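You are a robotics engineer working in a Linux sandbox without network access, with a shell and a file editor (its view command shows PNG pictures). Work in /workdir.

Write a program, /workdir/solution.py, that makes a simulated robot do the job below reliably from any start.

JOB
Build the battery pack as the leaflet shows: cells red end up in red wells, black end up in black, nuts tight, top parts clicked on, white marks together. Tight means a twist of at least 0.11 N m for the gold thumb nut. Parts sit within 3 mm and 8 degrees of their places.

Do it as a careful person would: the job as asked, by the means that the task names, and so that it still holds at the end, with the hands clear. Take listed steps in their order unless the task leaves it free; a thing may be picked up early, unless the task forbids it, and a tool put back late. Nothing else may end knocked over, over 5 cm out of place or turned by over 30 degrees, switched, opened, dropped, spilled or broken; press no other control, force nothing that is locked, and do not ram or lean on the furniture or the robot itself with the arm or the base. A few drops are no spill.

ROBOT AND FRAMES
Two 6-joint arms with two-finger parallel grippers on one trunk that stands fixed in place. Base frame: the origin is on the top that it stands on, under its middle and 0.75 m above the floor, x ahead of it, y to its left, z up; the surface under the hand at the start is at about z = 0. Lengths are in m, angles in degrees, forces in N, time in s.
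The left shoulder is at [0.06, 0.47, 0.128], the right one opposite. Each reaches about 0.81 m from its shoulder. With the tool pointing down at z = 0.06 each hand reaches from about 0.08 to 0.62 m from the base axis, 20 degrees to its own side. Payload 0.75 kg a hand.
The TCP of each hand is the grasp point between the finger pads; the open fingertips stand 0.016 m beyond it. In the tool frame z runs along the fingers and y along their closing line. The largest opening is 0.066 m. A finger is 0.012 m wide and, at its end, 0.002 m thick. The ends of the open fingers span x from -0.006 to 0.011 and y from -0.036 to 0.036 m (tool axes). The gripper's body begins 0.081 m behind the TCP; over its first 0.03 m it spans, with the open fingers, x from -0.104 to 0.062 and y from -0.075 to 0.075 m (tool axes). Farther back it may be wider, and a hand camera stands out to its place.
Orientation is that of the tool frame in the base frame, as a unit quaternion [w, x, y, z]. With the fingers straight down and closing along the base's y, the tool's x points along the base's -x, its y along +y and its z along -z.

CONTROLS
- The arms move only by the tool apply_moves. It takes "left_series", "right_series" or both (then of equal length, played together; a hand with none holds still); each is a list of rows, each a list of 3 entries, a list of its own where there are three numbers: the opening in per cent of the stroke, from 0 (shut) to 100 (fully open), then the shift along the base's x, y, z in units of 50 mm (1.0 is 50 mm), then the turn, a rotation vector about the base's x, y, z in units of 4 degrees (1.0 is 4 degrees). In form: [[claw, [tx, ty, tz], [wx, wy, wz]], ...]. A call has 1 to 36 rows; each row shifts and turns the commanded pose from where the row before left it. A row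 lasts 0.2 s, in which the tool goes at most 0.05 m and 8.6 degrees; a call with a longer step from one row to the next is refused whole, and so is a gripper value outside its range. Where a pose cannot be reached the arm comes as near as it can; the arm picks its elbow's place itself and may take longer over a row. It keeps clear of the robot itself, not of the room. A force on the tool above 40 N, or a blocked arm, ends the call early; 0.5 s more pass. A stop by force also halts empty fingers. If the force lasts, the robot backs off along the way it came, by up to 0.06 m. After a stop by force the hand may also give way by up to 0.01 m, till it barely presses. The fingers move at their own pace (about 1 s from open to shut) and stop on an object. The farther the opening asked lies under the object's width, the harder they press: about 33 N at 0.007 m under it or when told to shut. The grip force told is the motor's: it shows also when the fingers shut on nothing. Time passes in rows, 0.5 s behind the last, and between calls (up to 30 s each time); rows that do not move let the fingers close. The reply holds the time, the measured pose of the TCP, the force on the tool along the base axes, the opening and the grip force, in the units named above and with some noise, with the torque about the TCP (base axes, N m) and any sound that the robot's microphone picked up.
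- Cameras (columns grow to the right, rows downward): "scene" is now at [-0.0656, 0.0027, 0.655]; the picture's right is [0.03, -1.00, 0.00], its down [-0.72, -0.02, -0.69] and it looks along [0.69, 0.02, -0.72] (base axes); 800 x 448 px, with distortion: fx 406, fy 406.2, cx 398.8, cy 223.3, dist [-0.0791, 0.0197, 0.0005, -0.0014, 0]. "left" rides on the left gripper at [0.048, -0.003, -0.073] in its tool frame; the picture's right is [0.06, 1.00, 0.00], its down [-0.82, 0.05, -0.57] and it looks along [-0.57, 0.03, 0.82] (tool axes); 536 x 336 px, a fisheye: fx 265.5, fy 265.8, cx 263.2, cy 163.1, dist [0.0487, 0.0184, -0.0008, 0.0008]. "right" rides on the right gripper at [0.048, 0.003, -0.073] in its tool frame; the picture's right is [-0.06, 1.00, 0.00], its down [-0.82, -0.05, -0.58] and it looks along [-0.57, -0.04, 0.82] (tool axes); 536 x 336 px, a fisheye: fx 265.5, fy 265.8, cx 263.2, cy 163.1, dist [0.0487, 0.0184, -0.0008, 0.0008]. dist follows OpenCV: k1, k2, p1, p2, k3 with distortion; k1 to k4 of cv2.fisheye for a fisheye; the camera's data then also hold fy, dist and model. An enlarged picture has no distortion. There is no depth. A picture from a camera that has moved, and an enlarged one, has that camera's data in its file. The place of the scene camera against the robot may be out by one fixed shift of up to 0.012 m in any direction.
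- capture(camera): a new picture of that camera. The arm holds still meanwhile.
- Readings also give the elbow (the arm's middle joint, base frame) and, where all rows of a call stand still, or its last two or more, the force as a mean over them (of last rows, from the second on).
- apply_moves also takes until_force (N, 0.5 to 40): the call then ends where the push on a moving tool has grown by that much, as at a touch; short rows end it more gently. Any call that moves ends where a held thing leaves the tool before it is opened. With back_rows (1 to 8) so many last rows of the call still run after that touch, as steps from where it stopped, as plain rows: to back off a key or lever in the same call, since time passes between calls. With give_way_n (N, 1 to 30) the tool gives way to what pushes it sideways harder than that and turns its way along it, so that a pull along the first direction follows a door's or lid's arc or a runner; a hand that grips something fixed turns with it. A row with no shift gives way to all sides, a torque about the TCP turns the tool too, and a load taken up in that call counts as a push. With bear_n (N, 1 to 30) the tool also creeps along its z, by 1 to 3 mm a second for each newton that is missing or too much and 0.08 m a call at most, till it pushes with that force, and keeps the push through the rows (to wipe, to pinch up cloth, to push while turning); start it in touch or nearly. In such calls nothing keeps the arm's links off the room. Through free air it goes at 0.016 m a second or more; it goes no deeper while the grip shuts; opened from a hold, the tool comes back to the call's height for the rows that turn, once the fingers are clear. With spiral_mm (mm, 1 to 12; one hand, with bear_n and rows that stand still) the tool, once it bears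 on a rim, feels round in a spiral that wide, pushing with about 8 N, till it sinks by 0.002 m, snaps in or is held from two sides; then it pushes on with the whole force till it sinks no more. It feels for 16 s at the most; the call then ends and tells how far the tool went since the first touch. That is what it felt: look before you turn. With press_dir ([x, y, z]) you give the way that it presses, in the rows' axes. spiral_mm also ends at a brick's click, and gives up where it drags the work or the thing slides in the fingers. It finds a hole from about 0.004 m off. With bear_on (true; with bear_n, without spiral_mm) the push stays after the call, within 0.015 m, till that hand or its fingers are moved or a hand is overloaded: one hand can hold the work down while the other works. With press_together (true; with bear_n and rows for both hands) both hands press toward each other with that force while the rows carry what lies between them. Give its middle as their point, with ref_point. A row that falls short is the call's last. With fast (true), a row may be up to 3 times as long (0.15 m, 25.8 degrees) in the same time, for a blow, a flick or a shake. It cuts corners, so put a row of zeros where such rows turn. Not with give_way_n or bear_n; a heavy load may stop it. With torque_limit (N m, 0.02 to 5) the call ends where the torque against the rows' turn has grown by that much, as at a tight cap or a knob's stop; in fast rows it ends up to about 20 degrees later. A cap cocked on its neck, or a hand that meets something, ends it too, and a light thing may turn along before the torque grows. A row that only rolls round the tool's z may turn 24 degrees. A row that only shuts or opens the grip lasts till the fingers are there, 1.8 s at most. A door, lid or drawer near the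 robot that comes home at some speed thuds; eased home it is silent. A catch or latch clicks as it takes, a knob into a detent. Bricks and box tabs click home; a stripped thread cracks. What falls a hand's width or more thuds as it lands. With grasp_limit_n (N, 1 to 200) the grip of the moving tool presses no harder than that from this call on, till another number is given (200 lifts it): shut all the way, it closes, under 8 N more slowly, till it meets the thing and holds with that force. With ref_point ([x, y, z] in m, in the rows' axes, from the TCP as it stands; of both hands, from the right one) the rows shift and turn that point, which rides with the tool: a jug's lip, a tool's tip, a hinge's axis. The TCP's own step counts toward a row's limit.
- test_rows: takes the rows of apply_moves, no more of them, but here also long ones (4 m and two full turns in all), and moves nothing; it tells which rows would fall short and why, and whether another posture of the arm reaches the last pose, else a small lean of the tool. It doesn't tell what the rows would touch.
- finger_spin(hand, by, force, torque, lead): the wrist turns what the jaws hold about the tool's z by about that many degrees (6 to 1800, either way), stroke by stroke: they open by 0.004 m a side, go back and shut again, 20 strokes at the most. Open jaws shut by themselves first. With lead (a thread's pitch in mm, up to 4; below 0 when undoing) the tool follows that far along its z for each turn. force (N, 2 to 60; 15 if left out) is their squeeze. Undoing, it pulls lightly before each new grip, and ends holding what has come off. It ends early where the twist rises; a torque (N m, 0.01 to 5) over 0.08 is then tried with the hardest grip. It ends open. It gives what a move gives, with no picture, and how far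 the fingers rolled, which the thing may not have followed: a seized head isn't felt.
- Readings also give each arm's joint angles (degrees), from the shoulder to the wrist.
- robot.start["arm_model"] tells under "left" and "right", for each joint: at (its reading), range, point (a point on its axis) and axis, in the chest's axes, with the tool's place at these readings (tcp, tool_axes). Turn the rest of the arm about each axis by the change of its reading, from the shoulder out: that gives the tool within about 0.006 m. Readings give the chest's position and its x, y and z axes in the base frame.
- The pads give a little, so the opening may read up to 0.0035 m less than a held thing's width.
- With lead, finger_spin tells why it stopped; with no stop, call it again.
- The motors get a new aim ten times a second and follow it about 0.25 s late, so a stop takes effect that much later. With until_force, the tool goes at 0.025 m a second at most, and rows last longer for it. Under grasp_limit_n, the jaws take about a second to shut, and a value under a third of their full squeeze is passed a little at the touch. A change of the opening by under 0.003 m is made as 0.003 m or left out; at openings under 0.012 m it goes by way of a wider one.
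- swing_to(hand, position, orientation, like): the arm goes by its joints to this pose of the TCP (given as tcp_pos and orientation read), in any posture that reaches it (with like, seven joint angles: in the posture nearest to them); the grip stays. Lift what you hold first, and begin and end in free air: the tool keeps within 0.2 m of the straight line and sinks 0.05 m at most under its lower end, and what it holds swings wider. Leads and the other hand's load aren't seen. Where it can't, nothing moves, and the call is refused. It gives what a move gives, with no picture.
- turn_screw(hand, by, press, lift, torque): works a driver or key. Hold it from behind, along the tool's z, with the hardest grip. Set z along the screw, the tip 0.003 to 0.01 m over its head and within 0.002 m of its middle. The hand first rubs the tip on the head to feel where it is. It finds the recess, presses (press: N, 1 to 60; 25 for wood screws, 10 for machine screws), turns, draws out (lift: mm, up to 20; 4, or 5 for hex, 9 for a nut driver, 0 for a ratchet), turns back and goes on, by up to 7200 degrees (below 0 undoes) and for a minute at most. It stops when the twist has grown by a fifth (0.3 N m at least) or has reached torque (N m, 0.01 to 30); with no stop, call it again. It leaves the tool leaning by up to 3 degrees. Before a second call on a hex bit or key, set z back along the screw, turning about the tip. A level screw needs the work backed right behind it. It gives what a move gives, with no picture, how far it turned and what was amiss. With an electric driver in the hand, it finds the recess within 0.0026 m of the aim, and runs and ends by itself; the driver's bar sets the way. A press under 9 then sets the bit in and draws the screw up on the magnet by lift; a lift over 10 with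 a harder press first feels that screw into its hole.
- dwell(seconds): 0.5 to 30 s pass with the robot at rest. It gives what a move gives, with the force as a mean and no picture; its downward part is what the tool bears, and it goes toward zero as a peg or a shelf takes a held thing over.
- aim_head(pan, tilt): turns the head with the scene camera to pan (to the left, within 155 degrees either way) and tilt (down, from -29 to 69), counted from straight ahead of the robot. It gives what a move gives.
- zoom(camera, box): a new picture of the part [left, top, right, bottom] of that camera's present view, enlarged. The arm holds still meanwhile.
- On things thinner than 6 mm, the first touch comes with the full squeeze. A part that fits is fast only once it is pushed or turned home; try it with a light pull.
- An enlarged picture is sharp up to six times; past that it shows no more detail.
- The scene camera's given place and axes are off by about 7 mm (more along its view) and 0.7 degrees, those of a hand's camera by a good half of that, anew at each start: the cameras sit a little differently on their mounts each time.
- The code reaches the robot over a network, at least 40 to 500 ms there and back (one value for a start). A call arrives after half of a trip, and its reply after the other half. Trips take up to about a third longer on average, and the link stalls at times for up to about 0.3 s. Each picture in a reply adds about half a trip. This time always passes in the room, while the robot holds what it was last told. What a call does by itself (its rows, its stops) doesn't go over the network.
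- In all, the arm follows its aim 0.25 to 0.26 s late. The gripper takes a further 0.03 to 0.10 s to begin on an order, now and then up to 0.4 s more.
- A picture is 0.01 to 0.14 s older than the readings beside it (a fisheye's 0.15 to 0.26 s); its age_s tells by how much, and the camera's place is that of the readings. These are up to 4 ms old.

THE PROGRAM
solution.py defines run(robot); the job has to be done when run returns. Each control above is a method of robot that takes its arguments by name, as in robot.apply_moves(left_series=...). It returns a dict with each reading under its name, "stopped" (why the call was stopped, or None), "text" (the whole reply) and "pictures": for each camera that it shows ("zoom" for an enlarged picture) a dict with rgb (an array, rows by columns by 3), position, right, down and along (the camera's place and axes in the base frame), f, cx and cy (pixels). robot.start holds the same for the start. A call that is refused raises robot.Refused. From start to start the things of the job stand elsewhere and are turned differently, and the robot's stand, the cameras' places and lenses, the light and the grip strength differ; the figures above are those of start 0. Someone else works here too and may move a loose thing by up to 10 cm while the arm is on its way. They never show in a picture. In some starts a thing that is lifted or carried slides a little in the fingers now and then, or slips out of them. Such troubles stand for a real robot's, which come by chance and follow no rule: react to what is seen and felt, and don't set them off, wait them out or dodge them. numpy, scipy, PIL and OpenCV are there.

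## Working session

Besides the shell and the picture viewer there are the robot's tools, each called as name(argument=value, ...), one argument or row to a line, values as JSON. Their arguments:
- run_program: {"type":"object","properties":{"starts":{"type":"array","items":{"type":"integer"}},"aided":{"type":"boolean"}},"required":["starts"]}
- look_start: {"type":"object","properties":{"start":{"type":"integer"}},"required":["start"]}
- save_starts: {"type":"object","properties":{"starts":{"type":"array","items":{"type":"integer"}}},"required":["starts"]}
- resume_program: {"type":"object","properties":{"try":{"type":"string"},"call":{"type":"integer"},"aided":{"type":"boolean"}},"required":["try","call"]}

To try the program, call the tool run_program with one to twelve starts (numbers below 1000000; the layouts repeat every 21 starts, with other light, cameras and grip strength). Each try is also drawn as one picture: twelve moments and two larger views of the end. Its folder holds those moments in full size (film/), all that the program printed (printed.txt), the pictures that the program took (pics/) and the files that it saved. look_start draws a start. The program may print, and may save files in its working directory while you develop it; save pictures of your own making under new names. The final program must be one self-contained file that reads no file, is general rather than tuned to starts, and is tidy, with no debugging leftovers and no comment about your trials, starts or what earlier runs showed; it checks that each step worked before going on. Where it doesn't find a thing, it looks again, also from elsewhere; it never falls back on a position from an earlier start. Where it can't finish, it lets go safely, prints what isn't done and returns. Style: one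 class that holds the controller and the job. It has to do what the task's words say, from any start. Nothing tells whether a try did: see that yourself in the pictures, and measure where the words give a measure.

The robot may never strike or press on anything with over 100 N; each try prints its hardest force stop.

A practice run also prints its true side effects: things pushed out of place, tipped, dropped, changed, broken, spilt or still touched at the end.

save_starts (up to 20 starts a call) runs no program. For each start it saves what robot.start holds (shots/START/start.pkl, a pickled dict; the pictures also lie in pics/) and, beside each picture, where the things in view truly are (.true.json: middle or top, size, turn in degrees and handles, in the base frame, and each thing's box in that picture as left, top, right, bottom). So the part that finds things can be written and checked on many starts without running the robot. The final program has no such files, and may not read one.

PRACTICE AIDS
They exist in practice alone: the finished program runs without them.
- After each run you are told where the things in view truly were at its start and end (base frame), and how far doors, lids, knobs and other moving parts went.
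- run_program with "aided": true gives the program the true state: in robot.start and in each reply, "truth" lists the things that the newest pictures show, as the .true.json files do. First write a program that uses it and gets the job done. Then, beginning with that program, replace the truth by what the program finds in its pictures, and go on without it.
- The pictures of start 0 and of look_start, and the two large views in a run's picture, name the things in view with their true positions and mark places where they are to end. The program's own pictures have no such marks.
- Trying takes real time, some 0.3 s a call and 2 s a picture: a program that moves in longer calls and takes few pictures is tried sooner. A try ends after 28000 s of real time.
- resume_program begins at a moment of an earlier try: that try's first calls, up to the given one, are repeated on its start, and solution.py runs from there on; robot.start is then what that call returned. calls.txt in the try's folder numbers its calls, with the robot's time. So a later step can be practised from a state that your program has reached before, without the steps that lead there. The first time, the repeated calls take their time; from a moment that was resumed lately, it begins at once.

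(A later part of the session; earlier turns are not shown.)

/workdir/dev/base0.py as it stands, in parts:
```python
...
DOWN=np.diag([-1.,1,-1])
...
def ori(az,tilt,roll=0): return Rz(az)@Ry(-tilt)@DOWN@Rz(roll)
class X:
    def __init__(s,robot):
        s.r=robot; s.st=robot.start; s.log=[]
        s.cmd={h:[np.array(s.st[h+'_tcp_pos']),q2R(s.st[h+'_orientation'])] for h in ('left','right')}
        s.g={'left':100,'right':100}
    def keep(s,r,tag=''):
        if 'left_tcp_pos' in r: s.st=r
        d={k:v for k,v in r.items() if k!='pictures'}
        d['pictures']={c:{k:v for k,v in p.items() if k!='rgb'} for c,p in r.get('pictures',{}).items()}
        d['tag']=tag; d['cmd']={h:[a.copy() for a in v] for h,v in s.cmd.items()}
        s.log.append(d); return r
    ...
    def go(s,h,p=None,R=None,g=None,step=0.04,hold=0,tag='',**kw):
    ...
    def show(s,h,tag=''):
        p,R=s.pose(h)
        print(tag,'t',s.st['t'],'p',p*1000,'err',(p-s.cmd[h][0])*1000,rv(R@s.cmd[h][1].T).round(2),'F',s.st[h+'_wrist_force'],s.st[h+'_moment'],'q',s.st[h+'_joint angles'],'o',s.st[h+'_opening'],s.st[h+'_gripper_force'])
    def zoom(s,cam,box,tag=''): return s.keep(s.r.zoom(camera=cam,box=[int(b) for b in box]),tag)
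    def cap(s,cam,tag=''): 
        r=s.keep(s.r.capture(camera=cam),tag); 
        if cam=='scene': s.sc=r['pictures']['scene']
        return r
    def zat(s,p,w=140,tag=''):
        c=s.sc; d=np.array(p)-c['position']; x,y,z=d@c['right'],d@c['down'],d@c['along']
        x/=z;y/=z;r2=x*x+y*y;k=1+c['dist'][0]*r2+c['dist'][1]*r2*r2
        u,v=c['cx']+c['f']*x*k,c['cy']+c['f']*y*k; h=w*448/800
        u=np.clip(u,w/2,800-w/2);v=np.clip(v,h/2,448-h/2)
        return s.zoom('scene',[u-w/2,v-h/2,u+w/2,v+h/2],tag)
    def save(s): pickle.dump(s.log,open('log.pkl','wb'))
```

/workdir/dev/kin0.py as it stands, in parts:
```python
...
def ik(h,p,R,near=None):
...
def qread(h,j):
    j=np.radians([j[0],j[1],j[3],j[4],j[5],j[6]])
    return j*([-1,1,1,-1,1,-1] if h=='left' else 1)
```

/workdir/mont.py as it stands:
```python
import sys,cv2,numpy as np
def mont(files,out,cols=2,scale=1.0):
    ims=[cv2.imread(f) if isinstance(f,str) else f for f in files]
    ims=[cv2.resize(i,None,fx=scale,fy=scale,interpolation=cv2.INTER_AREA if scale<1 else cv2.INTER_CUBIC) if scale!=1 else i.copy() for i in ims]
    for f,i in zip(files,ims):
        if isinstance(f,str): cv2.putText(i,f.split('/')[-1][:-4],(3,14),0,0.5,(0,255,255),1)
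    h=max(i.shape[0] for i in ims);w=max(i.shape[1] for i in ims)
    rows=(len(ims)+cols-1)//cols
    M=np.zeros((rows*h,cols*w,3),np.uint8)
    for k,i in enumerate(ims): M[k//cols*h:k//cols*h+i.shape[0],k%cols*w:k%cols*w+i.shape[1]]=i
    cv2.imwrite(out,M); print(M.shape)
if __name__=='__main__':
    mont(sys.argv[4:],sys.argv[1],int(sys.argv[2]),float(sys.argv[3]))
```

```bash
cd /workdir/dev; cat > a2.py <<'E'
from base0 import *; from kin0 import *
import glob
for f in sorted(glob.glob('../runs/*/log.pkl'))[-2:]:
    L=pickle.load(open(f,'rb'));h='left';print(f)
    for j in range(6):
        S=[d for d in L if d['tag']==f'j{j}']
        E=np.degrees([ik(h,*d['cmd'][h])-qread(h,d[h+'_joint angles']) for d in S])
        print(j,' '.join('%.1f'%e for e in E[:,j]),'| end',E[-1].round(1))
    S=[d for d in L if d['tag']=='big']
    print(' '.join(str((1000*(np.array(d[h+'_tcp_pos'])-d['cmd'][h][0])).round(1)) for d in S).replace('  ',' '))
E
python3 a2.py
```

```text
../runs/006_start0/log.pkl
0 -0.1 -0.0 -0.0 -0.1 -0.0 -0.1 0.1 -0.1 -0.1 -0.0 -0.2 -0.3 -0.2 -0.2 -0.3 -0.3 -0.4 -0.4 -0.3 -0.3 -0.4 -0.5 -0.3 -0.3 -0.3 -0.3 -0.2 -0.2 -0.3 -0.1 0.1 0.1 -0.0 0.1 0.1 0.2 0.2 0.1 -0.0 -0.0 | end [-0.  -0.3 -0.4  0.6  0.  -0.6]
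1 -0.1 -0.1 -0.0 -0.0 0.2 0.2 0.2 0.2 0.2 0.2 -0.0 -0.2 -0.4 -0.6 -0.8 -1.0 -1.2 -1.4 -1.6 -1.8 -1.6 -1.8 -1.7 -1.6 -1.8 -1.7 -1.8 -1.8 -1.7 -1.5 -1.3 -1.1 -0.9 -0.7 -0.5 -0.3 -0.1 0.1 0.3 -0.0 | end [-0.2 -0.  -0.4  0.7  0.2 -0.7]
2 -0.2 -0.0 0.1 -0.1 -0.1 -0.0 -0.0 -0.2 -0.1 -0.2 -0.4 -0.4 -0.3 -0.3 -0.5 -0.7 -0.6 -0.6 -0.8 -1.0 -0.7 -0.9 -1.0 -0.9 -1.1 -1.0 -1.1 -0.7 -0.8 -0.8 -0.6 -0.4 -0.2 -0.3 -0.2 -0.1 -0.1 -0.2 -0.0 -0.3 | end [-0.2 -0.3 -0.3  0.8  0.3 -0.7]
3 0.9 1.0 1.0 1.0 1.0 1.0 1.1 1.0 1.3 0.9 0.6 0.9 0.6 0.9 0.6 0.6 0.3 0.6 0.3 0.4 0.5 0.3 0.4 0.1 0.3 0.5 0.3 0.4 0.6 0.4 0.8 1.1 0.7 0.9 0.5 0.8 1.1 0.7 1.0 0.6 | end [-0.1 -0.4 -0.3  0.6  0.1 -0.4]
4 0.4 0.3 0.6 0.5 0.3 0.6 -0.1 0.2 0.5 0.1 -0.1 -0.1 0.2 -0.2 0.1 -0.1 0.3 0.0 0.3 -0.1 -0.1 -0.4 -0.2 0.0 -0.3 -0.1 0.1 -0.2 0.0 -0.2 0.2 0.8 0.5 0.8 0.4 0.7 0.1 0.4 0.4 0.6 | end [-0.1 -0.4 -0.5  0.9  0.6 -0.5]
5 -0.2 -0.3 -0.0 -0.1 -0.2 -0.3 -0.1 -0.3 -0.0 -0.3 -0.6 -0.9 -0.8 -0.7 -1.0 -0.8 -0.4 -0.8 -0.4 -0.7 -0.7 -1.0 -1.3 -0.7 -1.0 -1.3 -0.5 -0.9 -1.0 -0.9 -0.3 -0.7 -0.4 -0.6 -0.3 -0.4 -0.1 -0.1 -0.3 -0.6 | end [-0.2 -0.4 -0.4  0.9  0.3 -0.6]
[-1.7 1.4 -5.7] [ 0.6 -2.4 -16.6] [ 1.9 -1.7 -14.3] [-0.3 3.2 -4.2] [ 2.4 -0.2 -13.9] [-2.6 1.9 -3.8] [-3.  2.1 -4.2] [ 1.1 -1.4 -13.6] [ 0.1 -0.5 -20.6] [ 0.3 -0.6 -12.4] [-0.3 0.8 -9.9] [ -0.8  1. -19.1] [-1.1 3.3 -6.5] [ 1.7  0.3 -17.7] [ 1.4 -1. -15.1] [-0.5 3.2 -6.2] [ 1.9 -0.4 -16.5] [-3.2 1.7 -4.5] [-1.5 2.7 -5.7] [ 1.6  0.2 -15.4] [ 0.6  0.6 -20.4] [ 1.5 -0.4 -10. ] [ 0.7 0.5 -7.3] [ 0.4  0.7 -16. ] [-0.8 2.5 -5.6] [ 2.2 -2.2 -17. ] [ 0.2 -3.2 -15.8] [-2.2 1.8 -5.5] [ 1.9 -1.4 -17. ] [-2.8 0.7 -5.6] [-2.4 2.2 -5.1] [ 0.5  0.1 -13.8] [ 0.  0.5 -20.6] [ 1.4 -0.9 -10.4] [ 0.1 0.4 -7.3] [ -1.2  1.7 -20.5]
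../runs/006_start1/log.pkl
0 -0.3 -0.3 -0.3 -0.2 -0.1 -0.1 -0.1 -0.1 -0.1 -0.0 -0.2 -0.4 -0.4 -0.4 -0.5 -0.4 -0.5 -0.5 -0.6 -0.5 -0.4 -0.5 -0.4 -0.5 -0.5 -0.4 -0.3 -0.4 -0.5 -0.6 -0.4 -0.2 -0.1 -0.1 -0.3 -0.2 -0.0 -0.0 0.1 -0.0 | end [-0.  -0.2 -0.5  1.2 -0.2 -0.8]
1 -0.0 0.2 0.2 0.2 0.1 0.2 -0.0 0.2 0.2 0.2 -0.0 -0.2 -0.4 -0.6 -0.8 -1.0 -1.2 -1.4 -1.5 -1.6 -1.6 -1.4 -1.6 -1.7 -1.6 -1.4 -1.5 -1.3 -1.3 -1.5 -1.2 -1.0 -0.7 -0.5 -0.3 -0.1 0.1 0.2 0.4 0.5 | end [-0.2  0.5 -0.5  1.1  0.1 -0.8]
2 -0.4 -0.5 -0.7 -0.8 -0.6 -0.4 -0.2 -0.3 -0.1 -0.0 -0.2 -0.4 -0.6 -0.8 -0.8 -1.0 -0.6 -0.8 -0.9 -0.9 -1.0 -1.1 -1.2 -1.2 -0.8 -0.8 -0.7 -0.5 -0.5 -0.6 -0.7 -0.5 -0.8 -0.7 -0.6 -0.5 -0.4 -0.3 -0.3 -0.5 | end [-0.2 -0.1 -0.5  0.7  0.2 -0.5]
3 1.0 1.2 1.3 1.5 1.5 1.5 1.6 1.6 1.4 1.4 1.0 0.8 1.2 0.9 1.2 0.9 0.8 0.5 0.7 0.4 0.7 1.0 0.7 1.0 0.7 1.0 0.7 0.9 0.7 0.8 1.2 1.5 1.5 1.6 1.6 1.7 1.7 1.8 1.2 1.5 | end [-0.3 -0.2 -0.4  1.5 -0.3 -1.1]
4 0.1 -0.2 0.0 -0.3 0.0 0.0 0.3 0.0 0.3 0.5 -0.4 -0.3 -0.3 -0.6 -0.1 -0.4 0.0 -0.2 -0.6 0.0 -0.3 -0.4 0.2 0.0 -0.4 0.1 -0.2 0.1 -0.1 0.3 0.3 0.3 0.2 0.2 0.0 0.4 0.3 0.4 0.2 0.0 | end [-0.3 -0.2 -0.6  1.2  0.  -1.1]
5 -0.8 -1.0 -0.7 -0.9 -0.6 -0.8 -0.5 -0.7 -1.0 -0.7 -1.0 -0.9 -1.1 -1.4 -0.8 -1.1 -1.0 -1.3 -1.2 -1.0 -1.3 -1.0 -0.9 -1.2 -1.1 -0.9 -1.2 -1.1 -0.9 -1.2 -0.9 -0.5 -0.6 -0.3 -0.5 -0.2 -0.2 -0.4 -0.3 -0.3 | end [-0.3 -0.3 -0.5  0.9  0.1 -0.3]
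[-2.4 1.8 -6.4] [ 0.3 -0.6 -16.6] [ -1.1 -0.3 -15.8] [-4.6 3.6 -4.8] [ -0.2 -2.1 -15.1] [-4.8 1.5 -6. ] [-5.3 1.2 -6.4] [ 0.1 -2.6 -15.8] [ -0.4 -2.3 -20. ] [ -0.1 -2.5 -12.2] [-1. -1.9 -9.4] [ -1.9 -1. -18.7] [-1.8 2.5 -2.8] [ 0.7 -2. -14.2] [ 1.2 -1.2 -11.6] [-2.4 3. -2.1] [ 1.8 -0.6 -12.8] [-3.7 4.1 -3.8] [-2.8 3.2 -4. ] [ 1.7 -0.4 -14.7] [ -0.5  1.4 -22.4] [ 0.2  1. -12.7] [-0.4 1.7 -9.3] [ -2.2  3.3 -20.6] [-4.5 3.2 -4.6] [ 0.7 -1.2 -15. ] [ 1.  0.2 -13.3] [-3.1 3.8 -5.5] [ 1.  0.1 -14.4] [-4.6 3.9 -4.1] [-3.8 4.5 -5.1] [ -0.1 -0.5 -15.9] [ -1.8  0.8 -20.6] [ -1.3 -0.1 -12.9] [-1.3 -0. -5.8] [ -2.7  1.9 -18.7]
```

```bash
cd /workdir/dev; cat > e3.py <<'E'
def run(robot):
    x=X(robot); t0=time.time()
    x.go('right',[0.3,-0.6,0.25],DOWN)
    x.go('left',[0.35,0.6,0.25],DOWN)
    x.keep(robot.aim_head(pan=0,tilt=48)); x.cap('scene')
    T={}
    for t in robot.start['truth']['things'] if isinstance(robot.start['truth'],dict) else robot.start['truth']:
        T.setdefault(t['name'],[]).append(np.array(t['centre']))
    sp=T['cell spacer frame'][0]; hold=sp+[0.075,0.25,0.02]
    for p in ([0,0.05,0.02],[0,-0.05,0.02],[0,0.25,0],[-0.075,-0.25,0],[0.06,-0.22,0],[0.05,0.35,0],[-0.08,0.25,0]): x.zat(hold+p,140,tag='sc')
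    for y in (0.3,0,-0.3): x.zat(hold+[0,y,-0.03],260,tag='wide')
    def look(h,tg,az,tilt,d,w=240,tag=''):
        R=ori(az,tilt); ray=R@np.array([-np.sin(0.42),0,np.cos(0.42)])
        p=tg-ray*d-R@[0.048,0,-0.073]
        if ik(h,p,R) is None: print('no',tag); return
        x.go(h,x.cmd[h][0]*[1,1,0]+[0,0,max(x.cmd[h][0][2],0.17)])
        x.go(h,p*[1,1,0]+[0,0,max(p[2],0.17)],R)
        x.go(h,p,R,hold=3)
        x.zoom(h,[263-w/2,0,263+w/2,w],tag)
    for az,tilt,d in ((-45,30,0.24),(-45,0,0.26),(-90,30,0.24),(-10,25,0.24)): look('left',hold,az,tilt,d,260,'holder')
    look('left',hold+[0,0.08,0.06],-45,30,0.15,200,'post')
    cv=T['pack cover'][0]
    for az,tilt,d in ((-90,0,0.2),(0,-10,0.2),(60,0,0.2)): look('left',cv,az,tilt,d,280,'cover')
    for n in ('cell link','green plug-in fuse','yellow dust cap','gold thumb nut','balance module'):
        p=max(T[n],key=lambda p:p[1])
        for az,tilt in ((-60,35),(30,35),(-10,-10)):
            if p[1]<0.2 and az>0: az=-100
            look('left',p,az,tilt,0.17 if tilt>0 else 0.14,160,n)
    x.go('left',x.cmd['left'][0]*[1,1,0]+[0,0,0.2]); x.go('left',[0.35,0.6,0.25],DOWN)
    for az,tilt,d in ((0,-10,0.22),(60,10,0.22),(100,15,0.22)): look('right',sp,az,tilt,d,280,'spacer')
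    look('right',sp+[0.16,0.05,0.02],30,20,0.2,240,'cells')
    for az,tilt,d in ((50,35,0.26),(90,40,0.26)): look('right',hold,az,tilt,d,260,'holder')
    x.save(); print('real',t0,time.time()-t0)
E
cat base0.py kin0.py e3.py > ../solution.py
```

```text
(no output)
```

run_program(
  starts=[3,15,24,36],
  aided=true,
)

```text
start 3: the program ran to its end; ended at 202 s after 132 calls; force stops 0; side effects: none; picture: runs/007_start3/film.png
truly, at the start (base frame, m): pack cell middle [0.536, -0.081, 0.038], turned -66.0 degrees; pack cell middle [0.525, -0.195, 0.038], turned 90.0 degrees; pack cell middle [0.519, -0.289, 0.038], turned -52.0 degrees; pack cell middle [0.465, -0.14, 0.038], turned 90.0 degrees; pack cell middle [0.422, -0.224, 0.038], turned 84.0 degrees; pack cell middle [0.465, -0.25, 0.038], turned 90.0 degrees; cell spacer frame middle [0.365, -0.22, 0.022], turned 90.0 degrees; cell link middle [0.351, -0.035, 0.016], turned -1.0 degrees; cell link middle [0.451, 0.216, 0.016], turned 139.0 degrees; cell link middle [0.527, 0.469, 0.011], turned -109.0 degrees; pack cover middle [0.36, 0.28, 0.025], turned 90.0 degrees; gold thumb nut middle [0.535, -0.343, 0.012], turned -45.0 degrees; gold thumb nut middle [0.446, 0.371, 0.012], turned 86.0 degrees; balance module middle [0.347, 0.059, 0.011], turned -39.0 degrees; green plug-in fuse middle [0.467, 0.324, 0.01], turned -27.0 degrees; yellow dust cap middle [0.426, 0.412, 0.013], turned -81.0 degrees
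truly, at the end (base frame, m): pack cell middle [0.536, -0.081, 0.038], turned -66.0 degrees; pack cell middle [0.525, -0.195, 0.038], turned 90.0 degrees; pack cell middle [0.519, -0.289, 0.038], turned -52.0 degrees; pack cell middle [0.465, -0.14, 0.038], turned 90.0 degrees; pack cell middle [0.422, -0.224, 0.038], turned 84.0 degrees; pack cell middle [0.465, -0.25, 0.038], turned 90.0 degrees; cell spacer frame middle [0.365, -0.22, 0.022], turned 90.0 degrees; cell link middle [0.351, -0.035, 0.016], turned -1.0 degrees; cell link middle [0.451, 0.216, 0.016], turned 139.0 degrees; cell link middle [0.527, 0.469, 0.011], turned -109.0 degrees; pack cover middle [0.36, 0.28, 0.025], turned 90.0 degrees; gold thumb nut middle [0.535, -0.343, 0.012], turned -45.0 degrees; gold thumb nut middle [0.446, 0.371, 0.012], turned 86.0 degrees; balance module middle [0.347, 0.059, 0.011], turned -39.0 degrees; green plug-in fuse middle [0.467, 0.324, 0.01], turned -27.0 degrees; yellow dust cap middle [0.426, 0.412, 0.013], turned -81.0 degrees
real 1798739012.1809404 165.64984369277954

start 15: the program ran to its end; ended at 160 s after 124 calls; force stops 0; side effects: none; picture: runs/007_start15/film.png
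truly, at the start (base frame, m): pack cell middle [0.546, -0.075, 0.038], turned -3.0 degrees; pack cell middle [0.525, -0.195, 0.038], turned 90.0 degrees; pack cell middle [0.551, -0.286, 0.038], turned 145.0 degrees; pack cell middle [0.465, -0.14, 0.038], turned 90.0 degrees; pack cell middle [0.465, -0.195, 0.038], turned 90.0 degrees; pack cell middle [0.456, -0.319, 0.038], turned 131.0 degrees; cell spacer frame middle [0.365, -0.22, 0.022], turned 90.0 degrees; cell link middle [0.341, 0.138, 0.016], turned -40.0 degrees; cell link middle [0.493, 0.255, 0.016], turned -65.0 degrees; cell link middle [0.579, 0.321, 0.015], turned -64.0 degrees; pack cover middle [0.36, 0.28, 0.025], turned 90.0 degrees; gold thumb nut middle [0.543, -0.33, 0.012], turned 170.0 degrees; gold thumb nut middle [0.407, 0.44, 0.012], turned 68.0 degrees; balance module middle [0.593, -0.033, 0.006], turned 86.0 degrees; green plug-in fuse middle [0.556, 0.377, 0.01], turned -23.0 degrees; yellow dust cap middle [0.446, 0.394, 0.013], turned 41.0 degrees
truly, at the end (base frame, m): pack cell middle [0.546, -0.075, 0.038], turned -3.0 degrees; pack cell middle [0.551, -0.286, 0.038], turned 145.0 degrees; pack cell middle [0.465, -0.14, 0.038], turned 90.0 degrees; pack cell middle [0.465, -0.195, 0.038], turned 90.0 degrees; pack cell middle [0.456, -0.319, 0.038], turned 131.0 degrees; cell spacer frame middle [0.365, -0.22, 0.022], turned 90.0 degrees; cell link middle [0.341, 0.138, 0.016], turned -40.0 degrees; cell link middle [0.493, 0.255, 0.016], turned -65.0 degrees; cell link middle [0.579, 0.321, 0.015], turned -64.0 degrees; pack cover middle [0.36, 0.28, 0.025], turned 90.0 degrees; gold thumb nut middle [0.543, -0.33, 0.012], turned 170.0 degrees; gold thumb nut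 middle [0.407, 0.44, 0.012], turned 68.0 degrees; balance module middle [0.593, -0.033, 0.006], turned 86.0 degrees; green plug-in fuse middle [0.556, 0.377, 0.01], turned -23.0 degrees; yellow dust cap middle [0.446, 0.394, 0.013], turned 41.0 degrees; cell holder middle [0.44, 0.03, 0.058], turned 90.0 degrees
left hand out of reach, approached as far as the arm can: row 8 (row 8: the arm is stretched; short by 0.006 m and 6.0 degrees)
no balance module
no balance module
real 1798739012.1473298 137.38527607917786

start 24: the program ran to its end; ended at 186 s after 132 calls; force stops 0; side effects: none; picture: runs/007_start24/film.png
truly, at the start (base frame, m): pack cell middle [0.536, -0.081, 0.038], turned -66.0 degrees; pack cell middle [0.525, -0.195, 0.038], turned 90.0 degrees; pack cell middle [0.519, -0.289, 0.038], turned -52.0 degrees; pack cell middle [0.465, -0.14, 0.038], turned 90.0 degrees; pack cell middle [0.422, -0.224, 0.038], turned 84.0 degrees; pack cell middle [0.465, -0.25, 0.038], turned 90.0 degrees; cell spacer frame middle [0.365, -0.22, 0.022], turned 90.0 degrees; cell link middle [0.351, -0.035, 0.016], turned -1.0 degrees; cell link middle [0.451, 0.216, 0.016], turned 139.0 degrees; cell link middle [0.527, 0.469, 0.011], turned -109.0 degrees; pack cover middle [0.36, 0.28, 0.025], turned 90.0 degrees; gold thumb nut middle [0.535, -0.343, 0.012], turned -45.0 degrees; gold thumb nut middle [0.446, 0.371, 0.012], turned 86.0 degrees; balance module middle [0.347, 0.059, 0.011], turned -39.0 degrees; green plug-in fuse middle [0.467, 0.324, 0.01], turned -27.0 degrees; yellow dust cap middle [0.426, 0.412, 0.013], turned -81.0 degrees
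truly, at the end (base frame, m): pack cell middle [0.536, -0.081, 0.038], turned -66.0 degrees; pack cell middle [0.525, -0.195, 0.038], turned 90.0 degrees; pack cell middle [0.519, -0.289, 0.038], turned -52.0 degrees; pack cell middle [0.465, -0.14, 0.038], turned 90.0 degrees; pack cell middle [0.422, -0.224, 0.038], turned 84.0 degrees; pack cell middle [0.465, -0.25, 0.038], turned 90.0 degrees; cell spacer frame middle [0.365, -0.22, 0.022], turned 90.0 degrees; cell link middle [0.351, -0.035, 0.016], turned -1.0 degrees; cell link middle [0.451, 0.216, 0.016], turned 140.0 degrees; cell link middle [0.527, 0.469, 0.011], turned -109.0 degrees; pack cover middle [0.36, 0.28, 0.025], turned 90.0 degrees; gold thumb nut middle [0.535, -0.343, 0.012], turned -45.0 degrees; gold thumb nut middle [0.446, 0.371, 0.012], turned 86.0 degrees; balance module middle [0.347, 0.059, 0.011], turned -39.0 degrees; green plug-in fuse middle [0.541, 0.287, 0.01], turned -26.0 degrees; yellow dust cap middle [0.426, 0.412, 0.013], turned -81.0 degrees
real 1798739012.1501677 153.51575136184692

start 36: the program ran to its end; ended at 149 s after 124 calls; force stops 0; side effects: none; picture: runs/007_start36/film.png
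truly, at the start (base frame, m): pack cell middle [0.546, -0.075, 0.038], turned -3.0 degrees; pack cell middle [0.525, -0.195, 0.038], turned 90.0 degrees; pack cell middle [0.551, -0.286, 0.038], turned 145.0 degrees; pack cell middle [0.465, -0.14, 0.038], turned 90.0 degrees; pack cell middle [0.465, -0.195, 0.038], turned 90.0 degrees; pack cell middle [0.456, -0.319, 0.038], turned 131.0 degrees; cell spacer frame middle [0.365, -0.22, 0.022], turned 90.0 degrees; cell link middle [0.341, 0.138, 0.016], turned -40.0 degrees; cell link middle [0.493, 0.255, 0.016], turned -65.0 degrees; cell link middle [0.579, 0.321, 0.015], turned -64.0 degrees; pack cover middle [0.36, 0.28, 0.025], turned 90.0 degrees; gold thumb nut middle [0.543, -0.33, 0.012], turned 170.0 degrees; gold thumb nut middle [0.407, 0.44, 0.012], turned 68.0 degrees; balance module middle [0.593, -0.033, 0.006], turned 86.0 degrees; green plug-in fuse middle [0.556, 0.377, 0.01], turned -23.0 degrees; yellow dust cap middle [0.446, 0.394, 0.013], turned 41.0 degrees
truly, at the end (base frame, m): pack cell middle [0.546, -0.075, 0.038], turned -3.0 degrees; pack cell middle [0.525, -0.195, 0.038], turned 90.0 degrees; pack cell middle [0.551, -0.286, 0.038], turned 145.0 degrees; pack cell middle [0.465, -0.14, 0.038], turned 90.0 degrees; pack cell middle [0.465, -0.195, 0.038], turned 90.0 degrees; pack cell middle [0.456, -0.319, 0.038], turned 131.0 degrees; cell spacer frame middle [0.365, -0.22, 0.022], turned 90.0 degrees; cell link middle [0.341, 0.138, 0.016], turned -40.0 degrees; cell link middle [0.493, 0.255, 0.016], turned -65.0 degrees; cell link middle [0.579, 0.321, 0.015], turned -64.0 degrees; pack cover middle [0.36, 0.28, 0.025], turned 90.0 degrees; gold thumb nut middle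 [0.543, -0.33, 0.012], turned 170.0 degrees; gold thumb nut middle [0.407, 0.44, 0.012], turned 68.0 degrees; balance module middle [0.593, -0.033, 0.006], turned 86.0 degrees; green plug-in fuse middle [0.556, 0.377, 0.01], turned -23.0 degrees; yellow dust cap middle [0.446, 0.394, 0.013], turned 41.0 degrees
left hand out of reach, approached as far as the arm can: row 8 (row 8: the arm is stretched; short by 0.006 m and 6.0 degrees)
no balance module
no balance module
real 1798739012.169466 130.41282439231873
```

```bash
cd /workdir; tail -n 3 runs/007*/printed.txt; ls runs/007_start3/pics/*zoom.png | wc -l
```

```text
==> runs/007_start15/printed.txt <==
no balance module
no balance module
real 1798739012.1473298 137.38527607917786

==> runs/007_start24/printed.txt <==
real 1798739012.1501677 153.51575136184692

==> runs/007_start3/printed.txt <==
real 1798739012.1809404 165.64984369277954

==> runs/007_start36/printed.txt <==
no balance module
no balance module
real 1798739012.169466 130.41282439231873
39
```

```bash
cd /workdir; ls runs/007_start3/pics/*zoom.png > v/l; python3 mont.py v/a.png 3 1 $(sed -n '11,18p;34p' v/l); python3 mont.py v/b.png 3 1 $(sed -n '19,30p' v/l);
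```

```text
(1608, 1608, 3)
(2144, 1608, 3)
```

View /workdir/v/a.png

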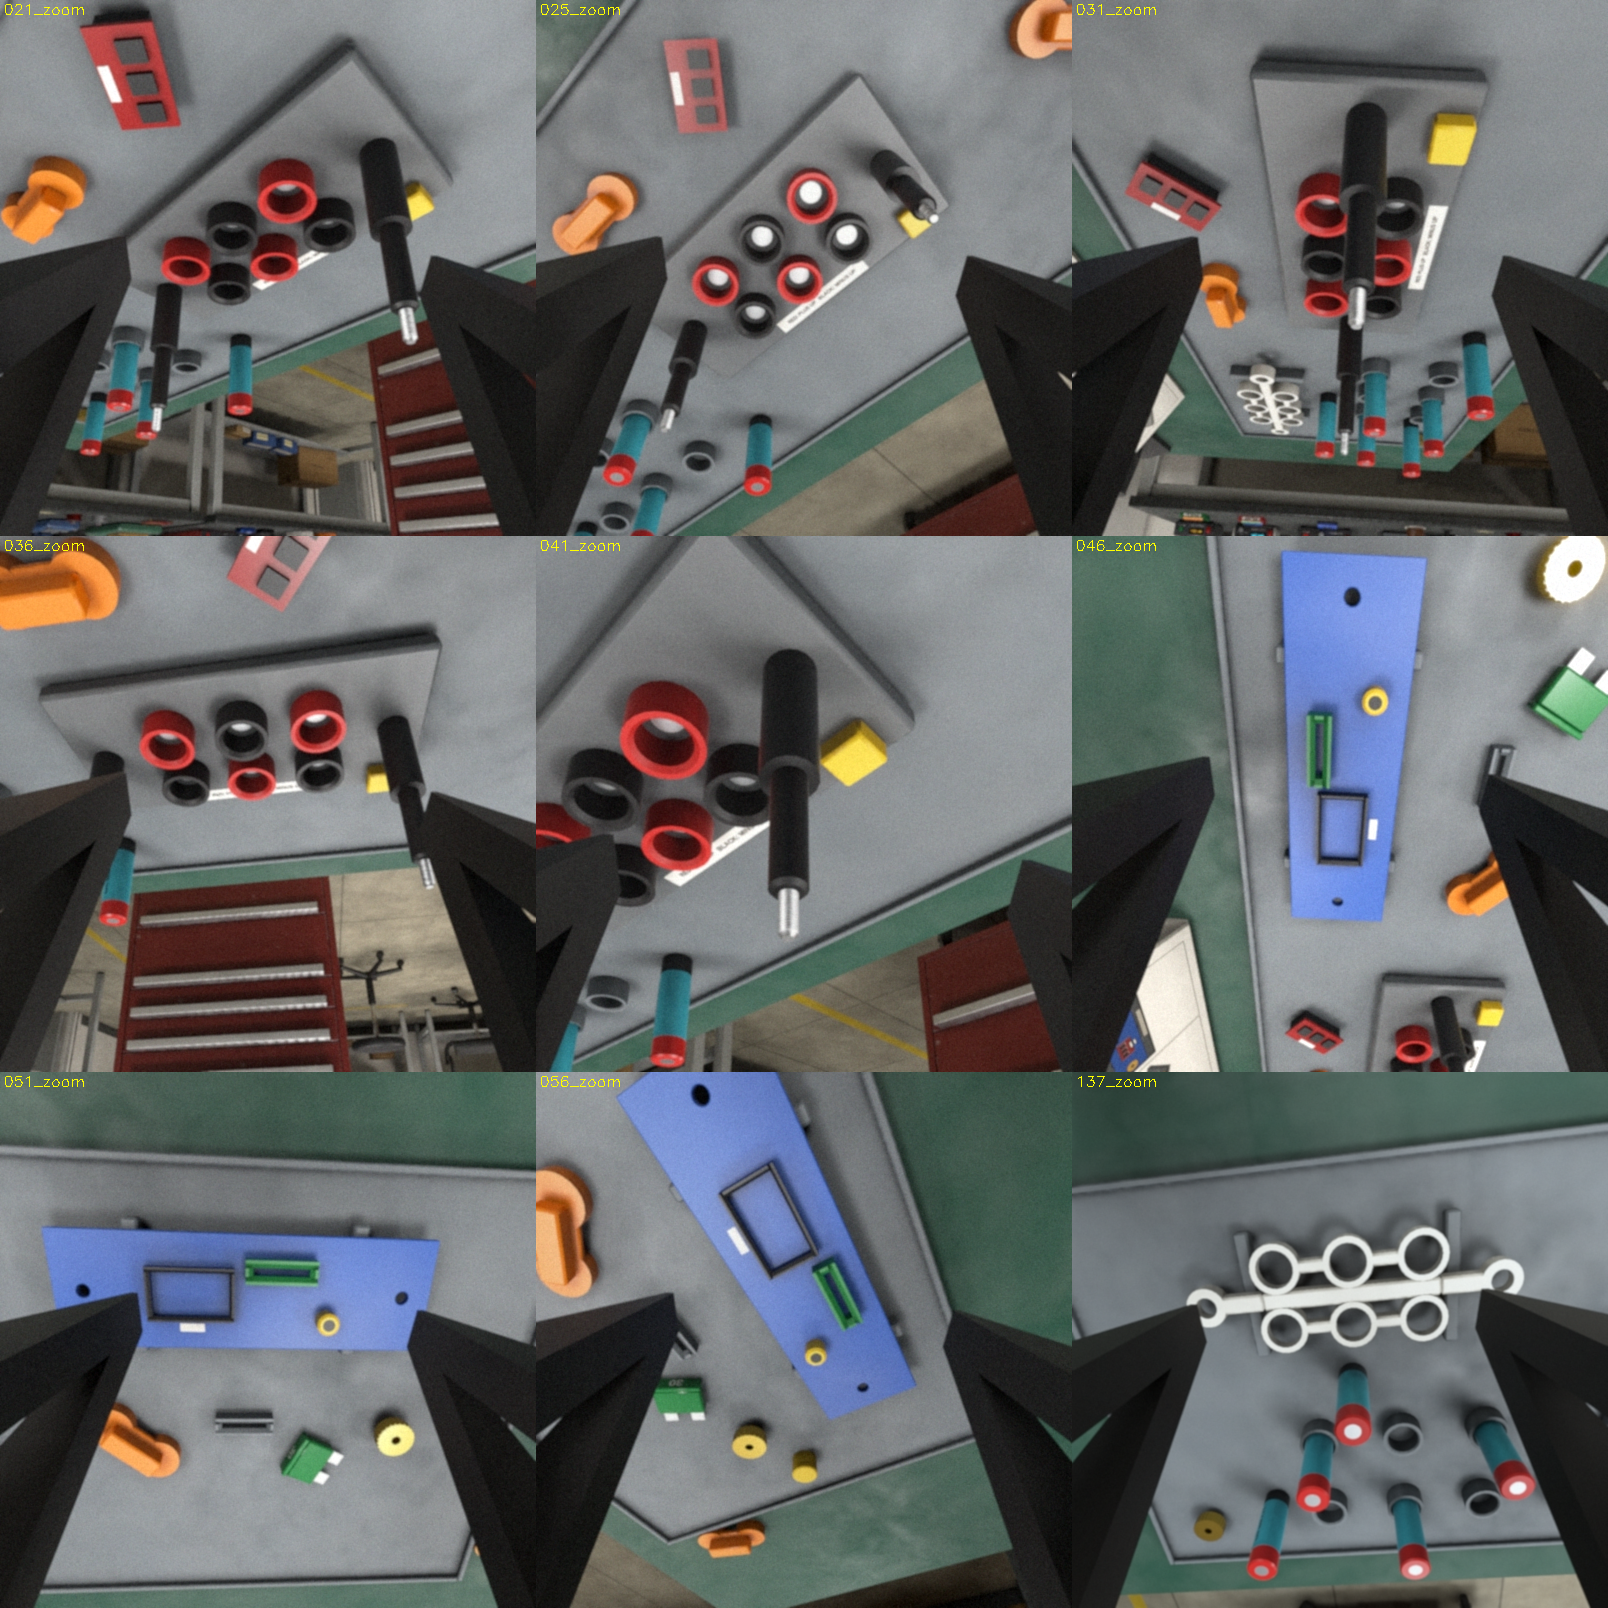

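View /workdir/v/b.png

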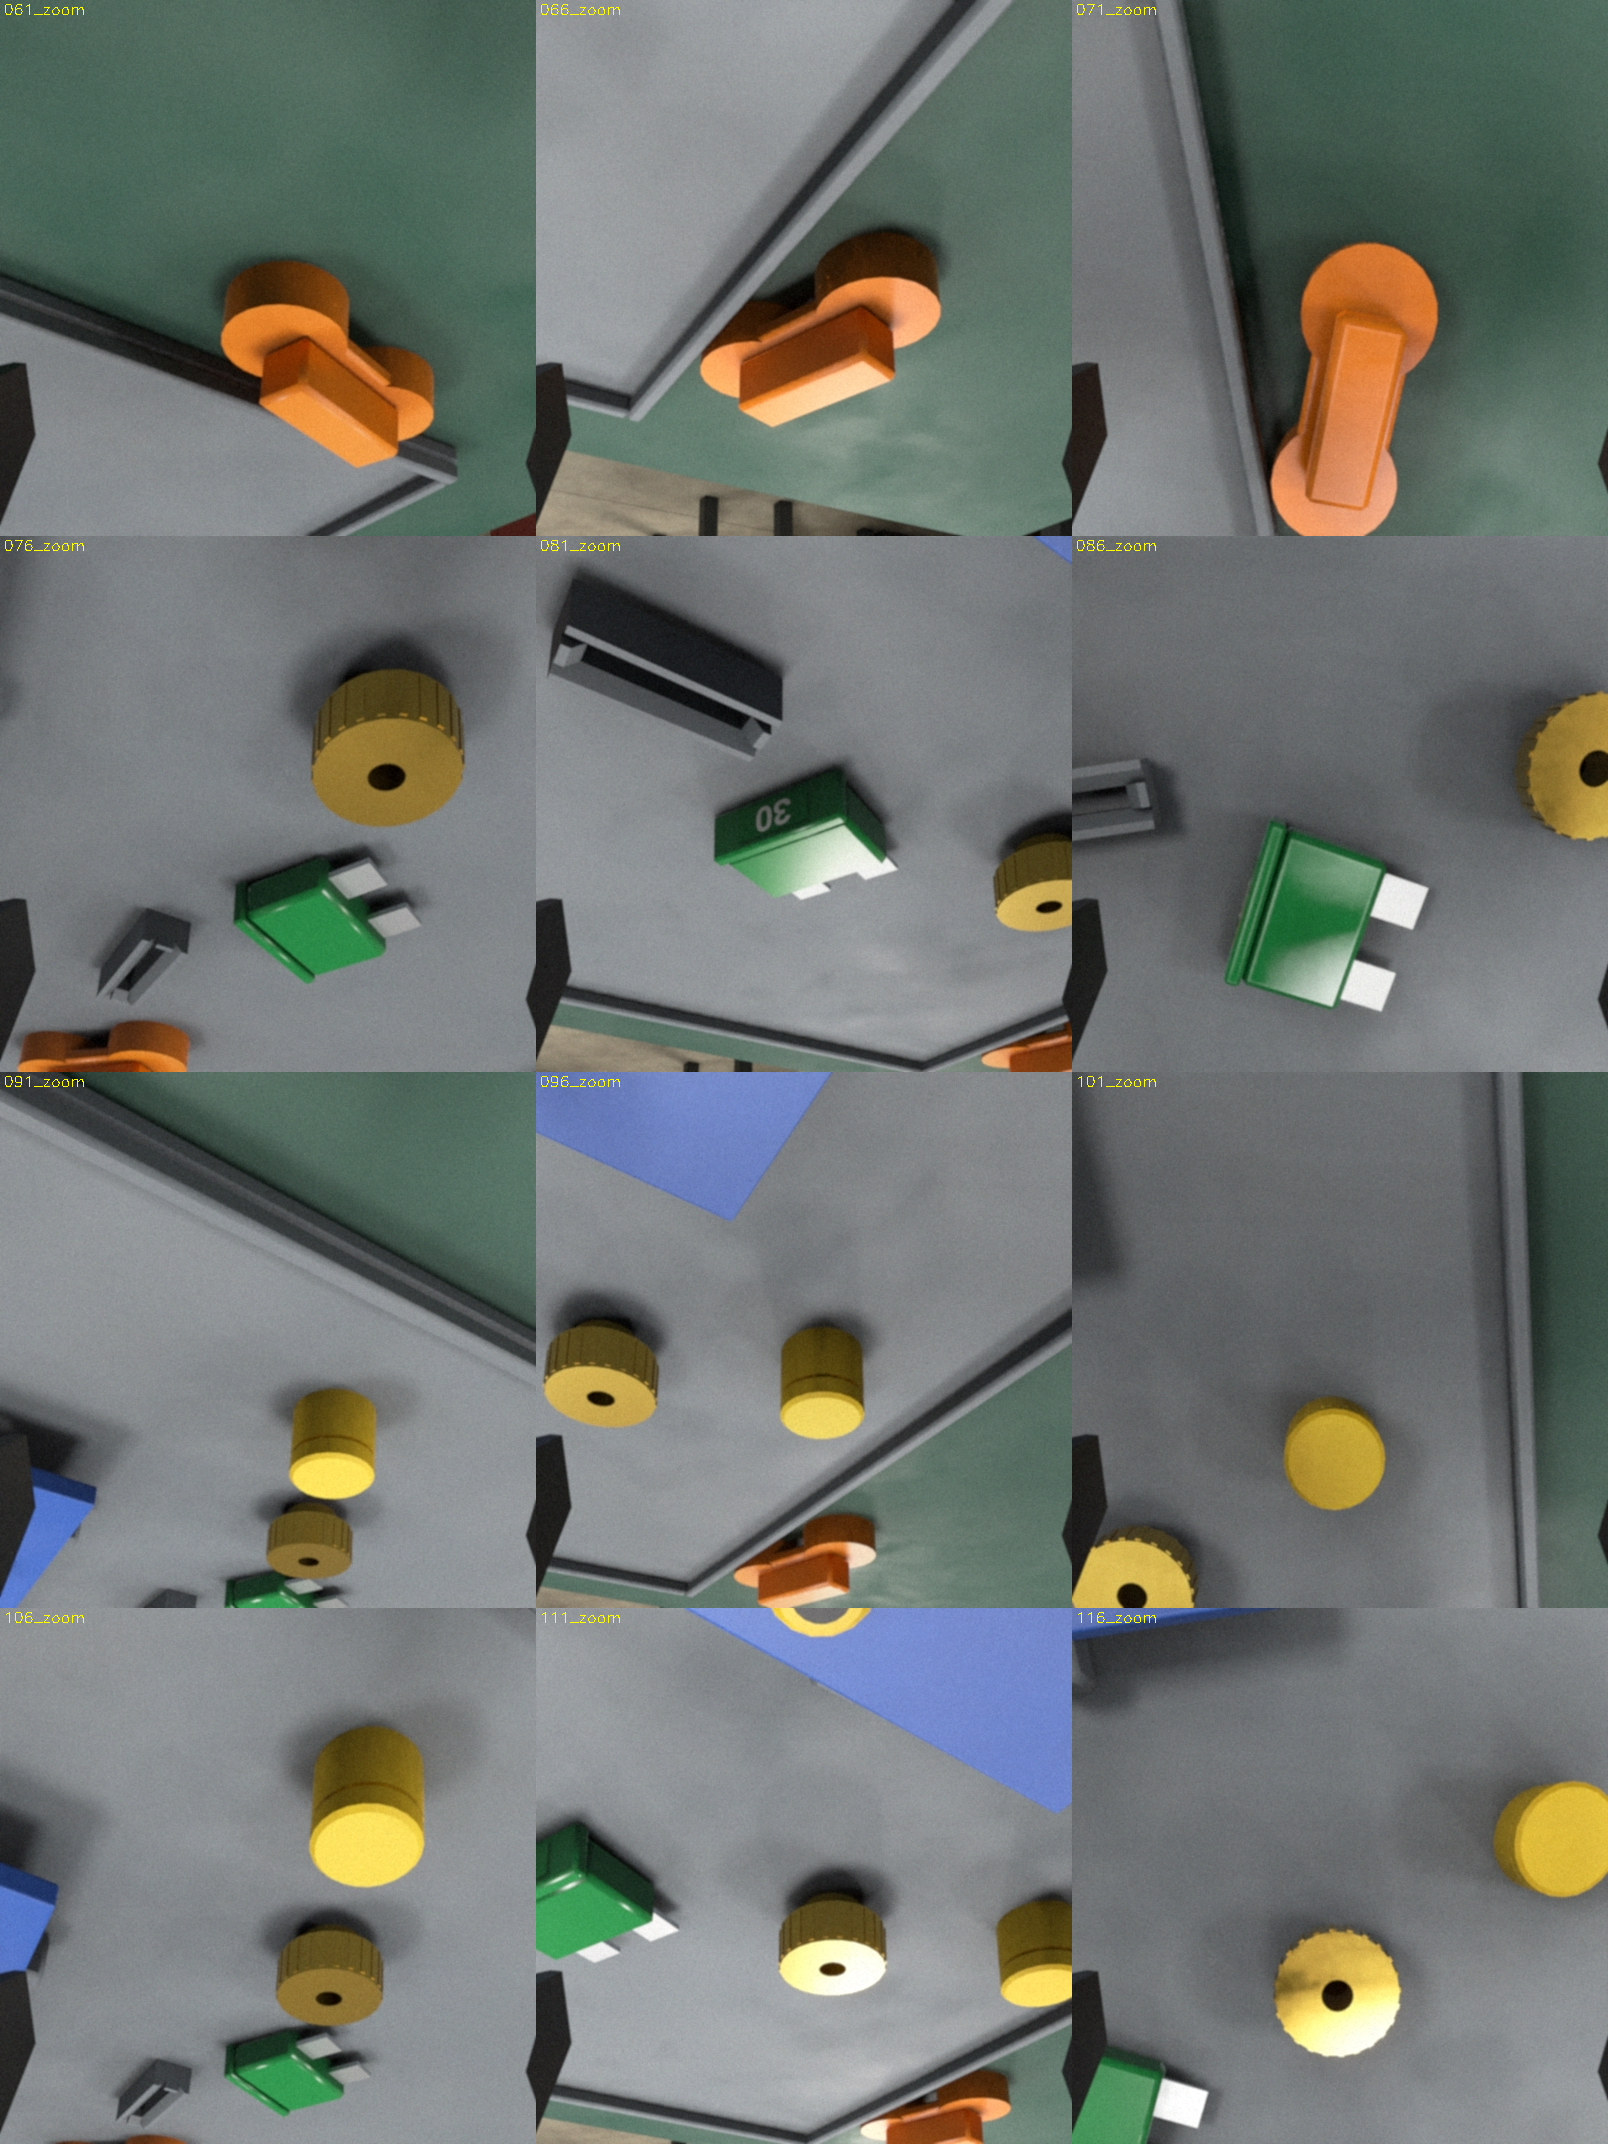

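```bash
cd /workdir; python3 mont.py v/a.png 3 1 $(sed -n '31,33p;35,37p' v/l); python3 mont.py v/b.png 2 1 $(sed -n '1,2p;4,5p;7p;9p' v/l); cat runs/007_start3/pics/*zoom.json | head -c 700
```

```text
(1072, 1608, 3)
(1344, 1600, 3)
{"position": [-0.0678, -0.0001, 0.6517], "right": [-0.0006, -1.0, 0.0], "down": [-0.7441, 0.0004, -0.6681], "along": [0.6681, -0.0004, -0.7441], "f": 1868.8, "cx": 597.7, "cy": 188.8, "age_s": 0.109}{"position": [-0.0678, -0.0001, 0.6517], "right": [-0.0006, -1.0, 0.0], "down": [-0.7441, 0.0004, -0.6681], "along": [0.6681, -0.0004, -0.7441], "f": 1873.0, "cx": 352.5, "cy": 188.7, "age_s": 0.101}{"position": [-0.0678, -0.0001, 0.6517], "right": [-0.0006, -1.0, 0.0], "down": [-0.7441, 0.0004, -0.6681], "along": [0.6681, -0.0004, -0.7441], "f": 1839.4, "cx": 1059.3, "cy": 157.7, "age_s": 0.114}{"position": [-0.0678, -0.0001, 0.6517], "right": [-0.0006, -1.0, 0.0], "down": [-0.7441, 0.0004, -0.6
```

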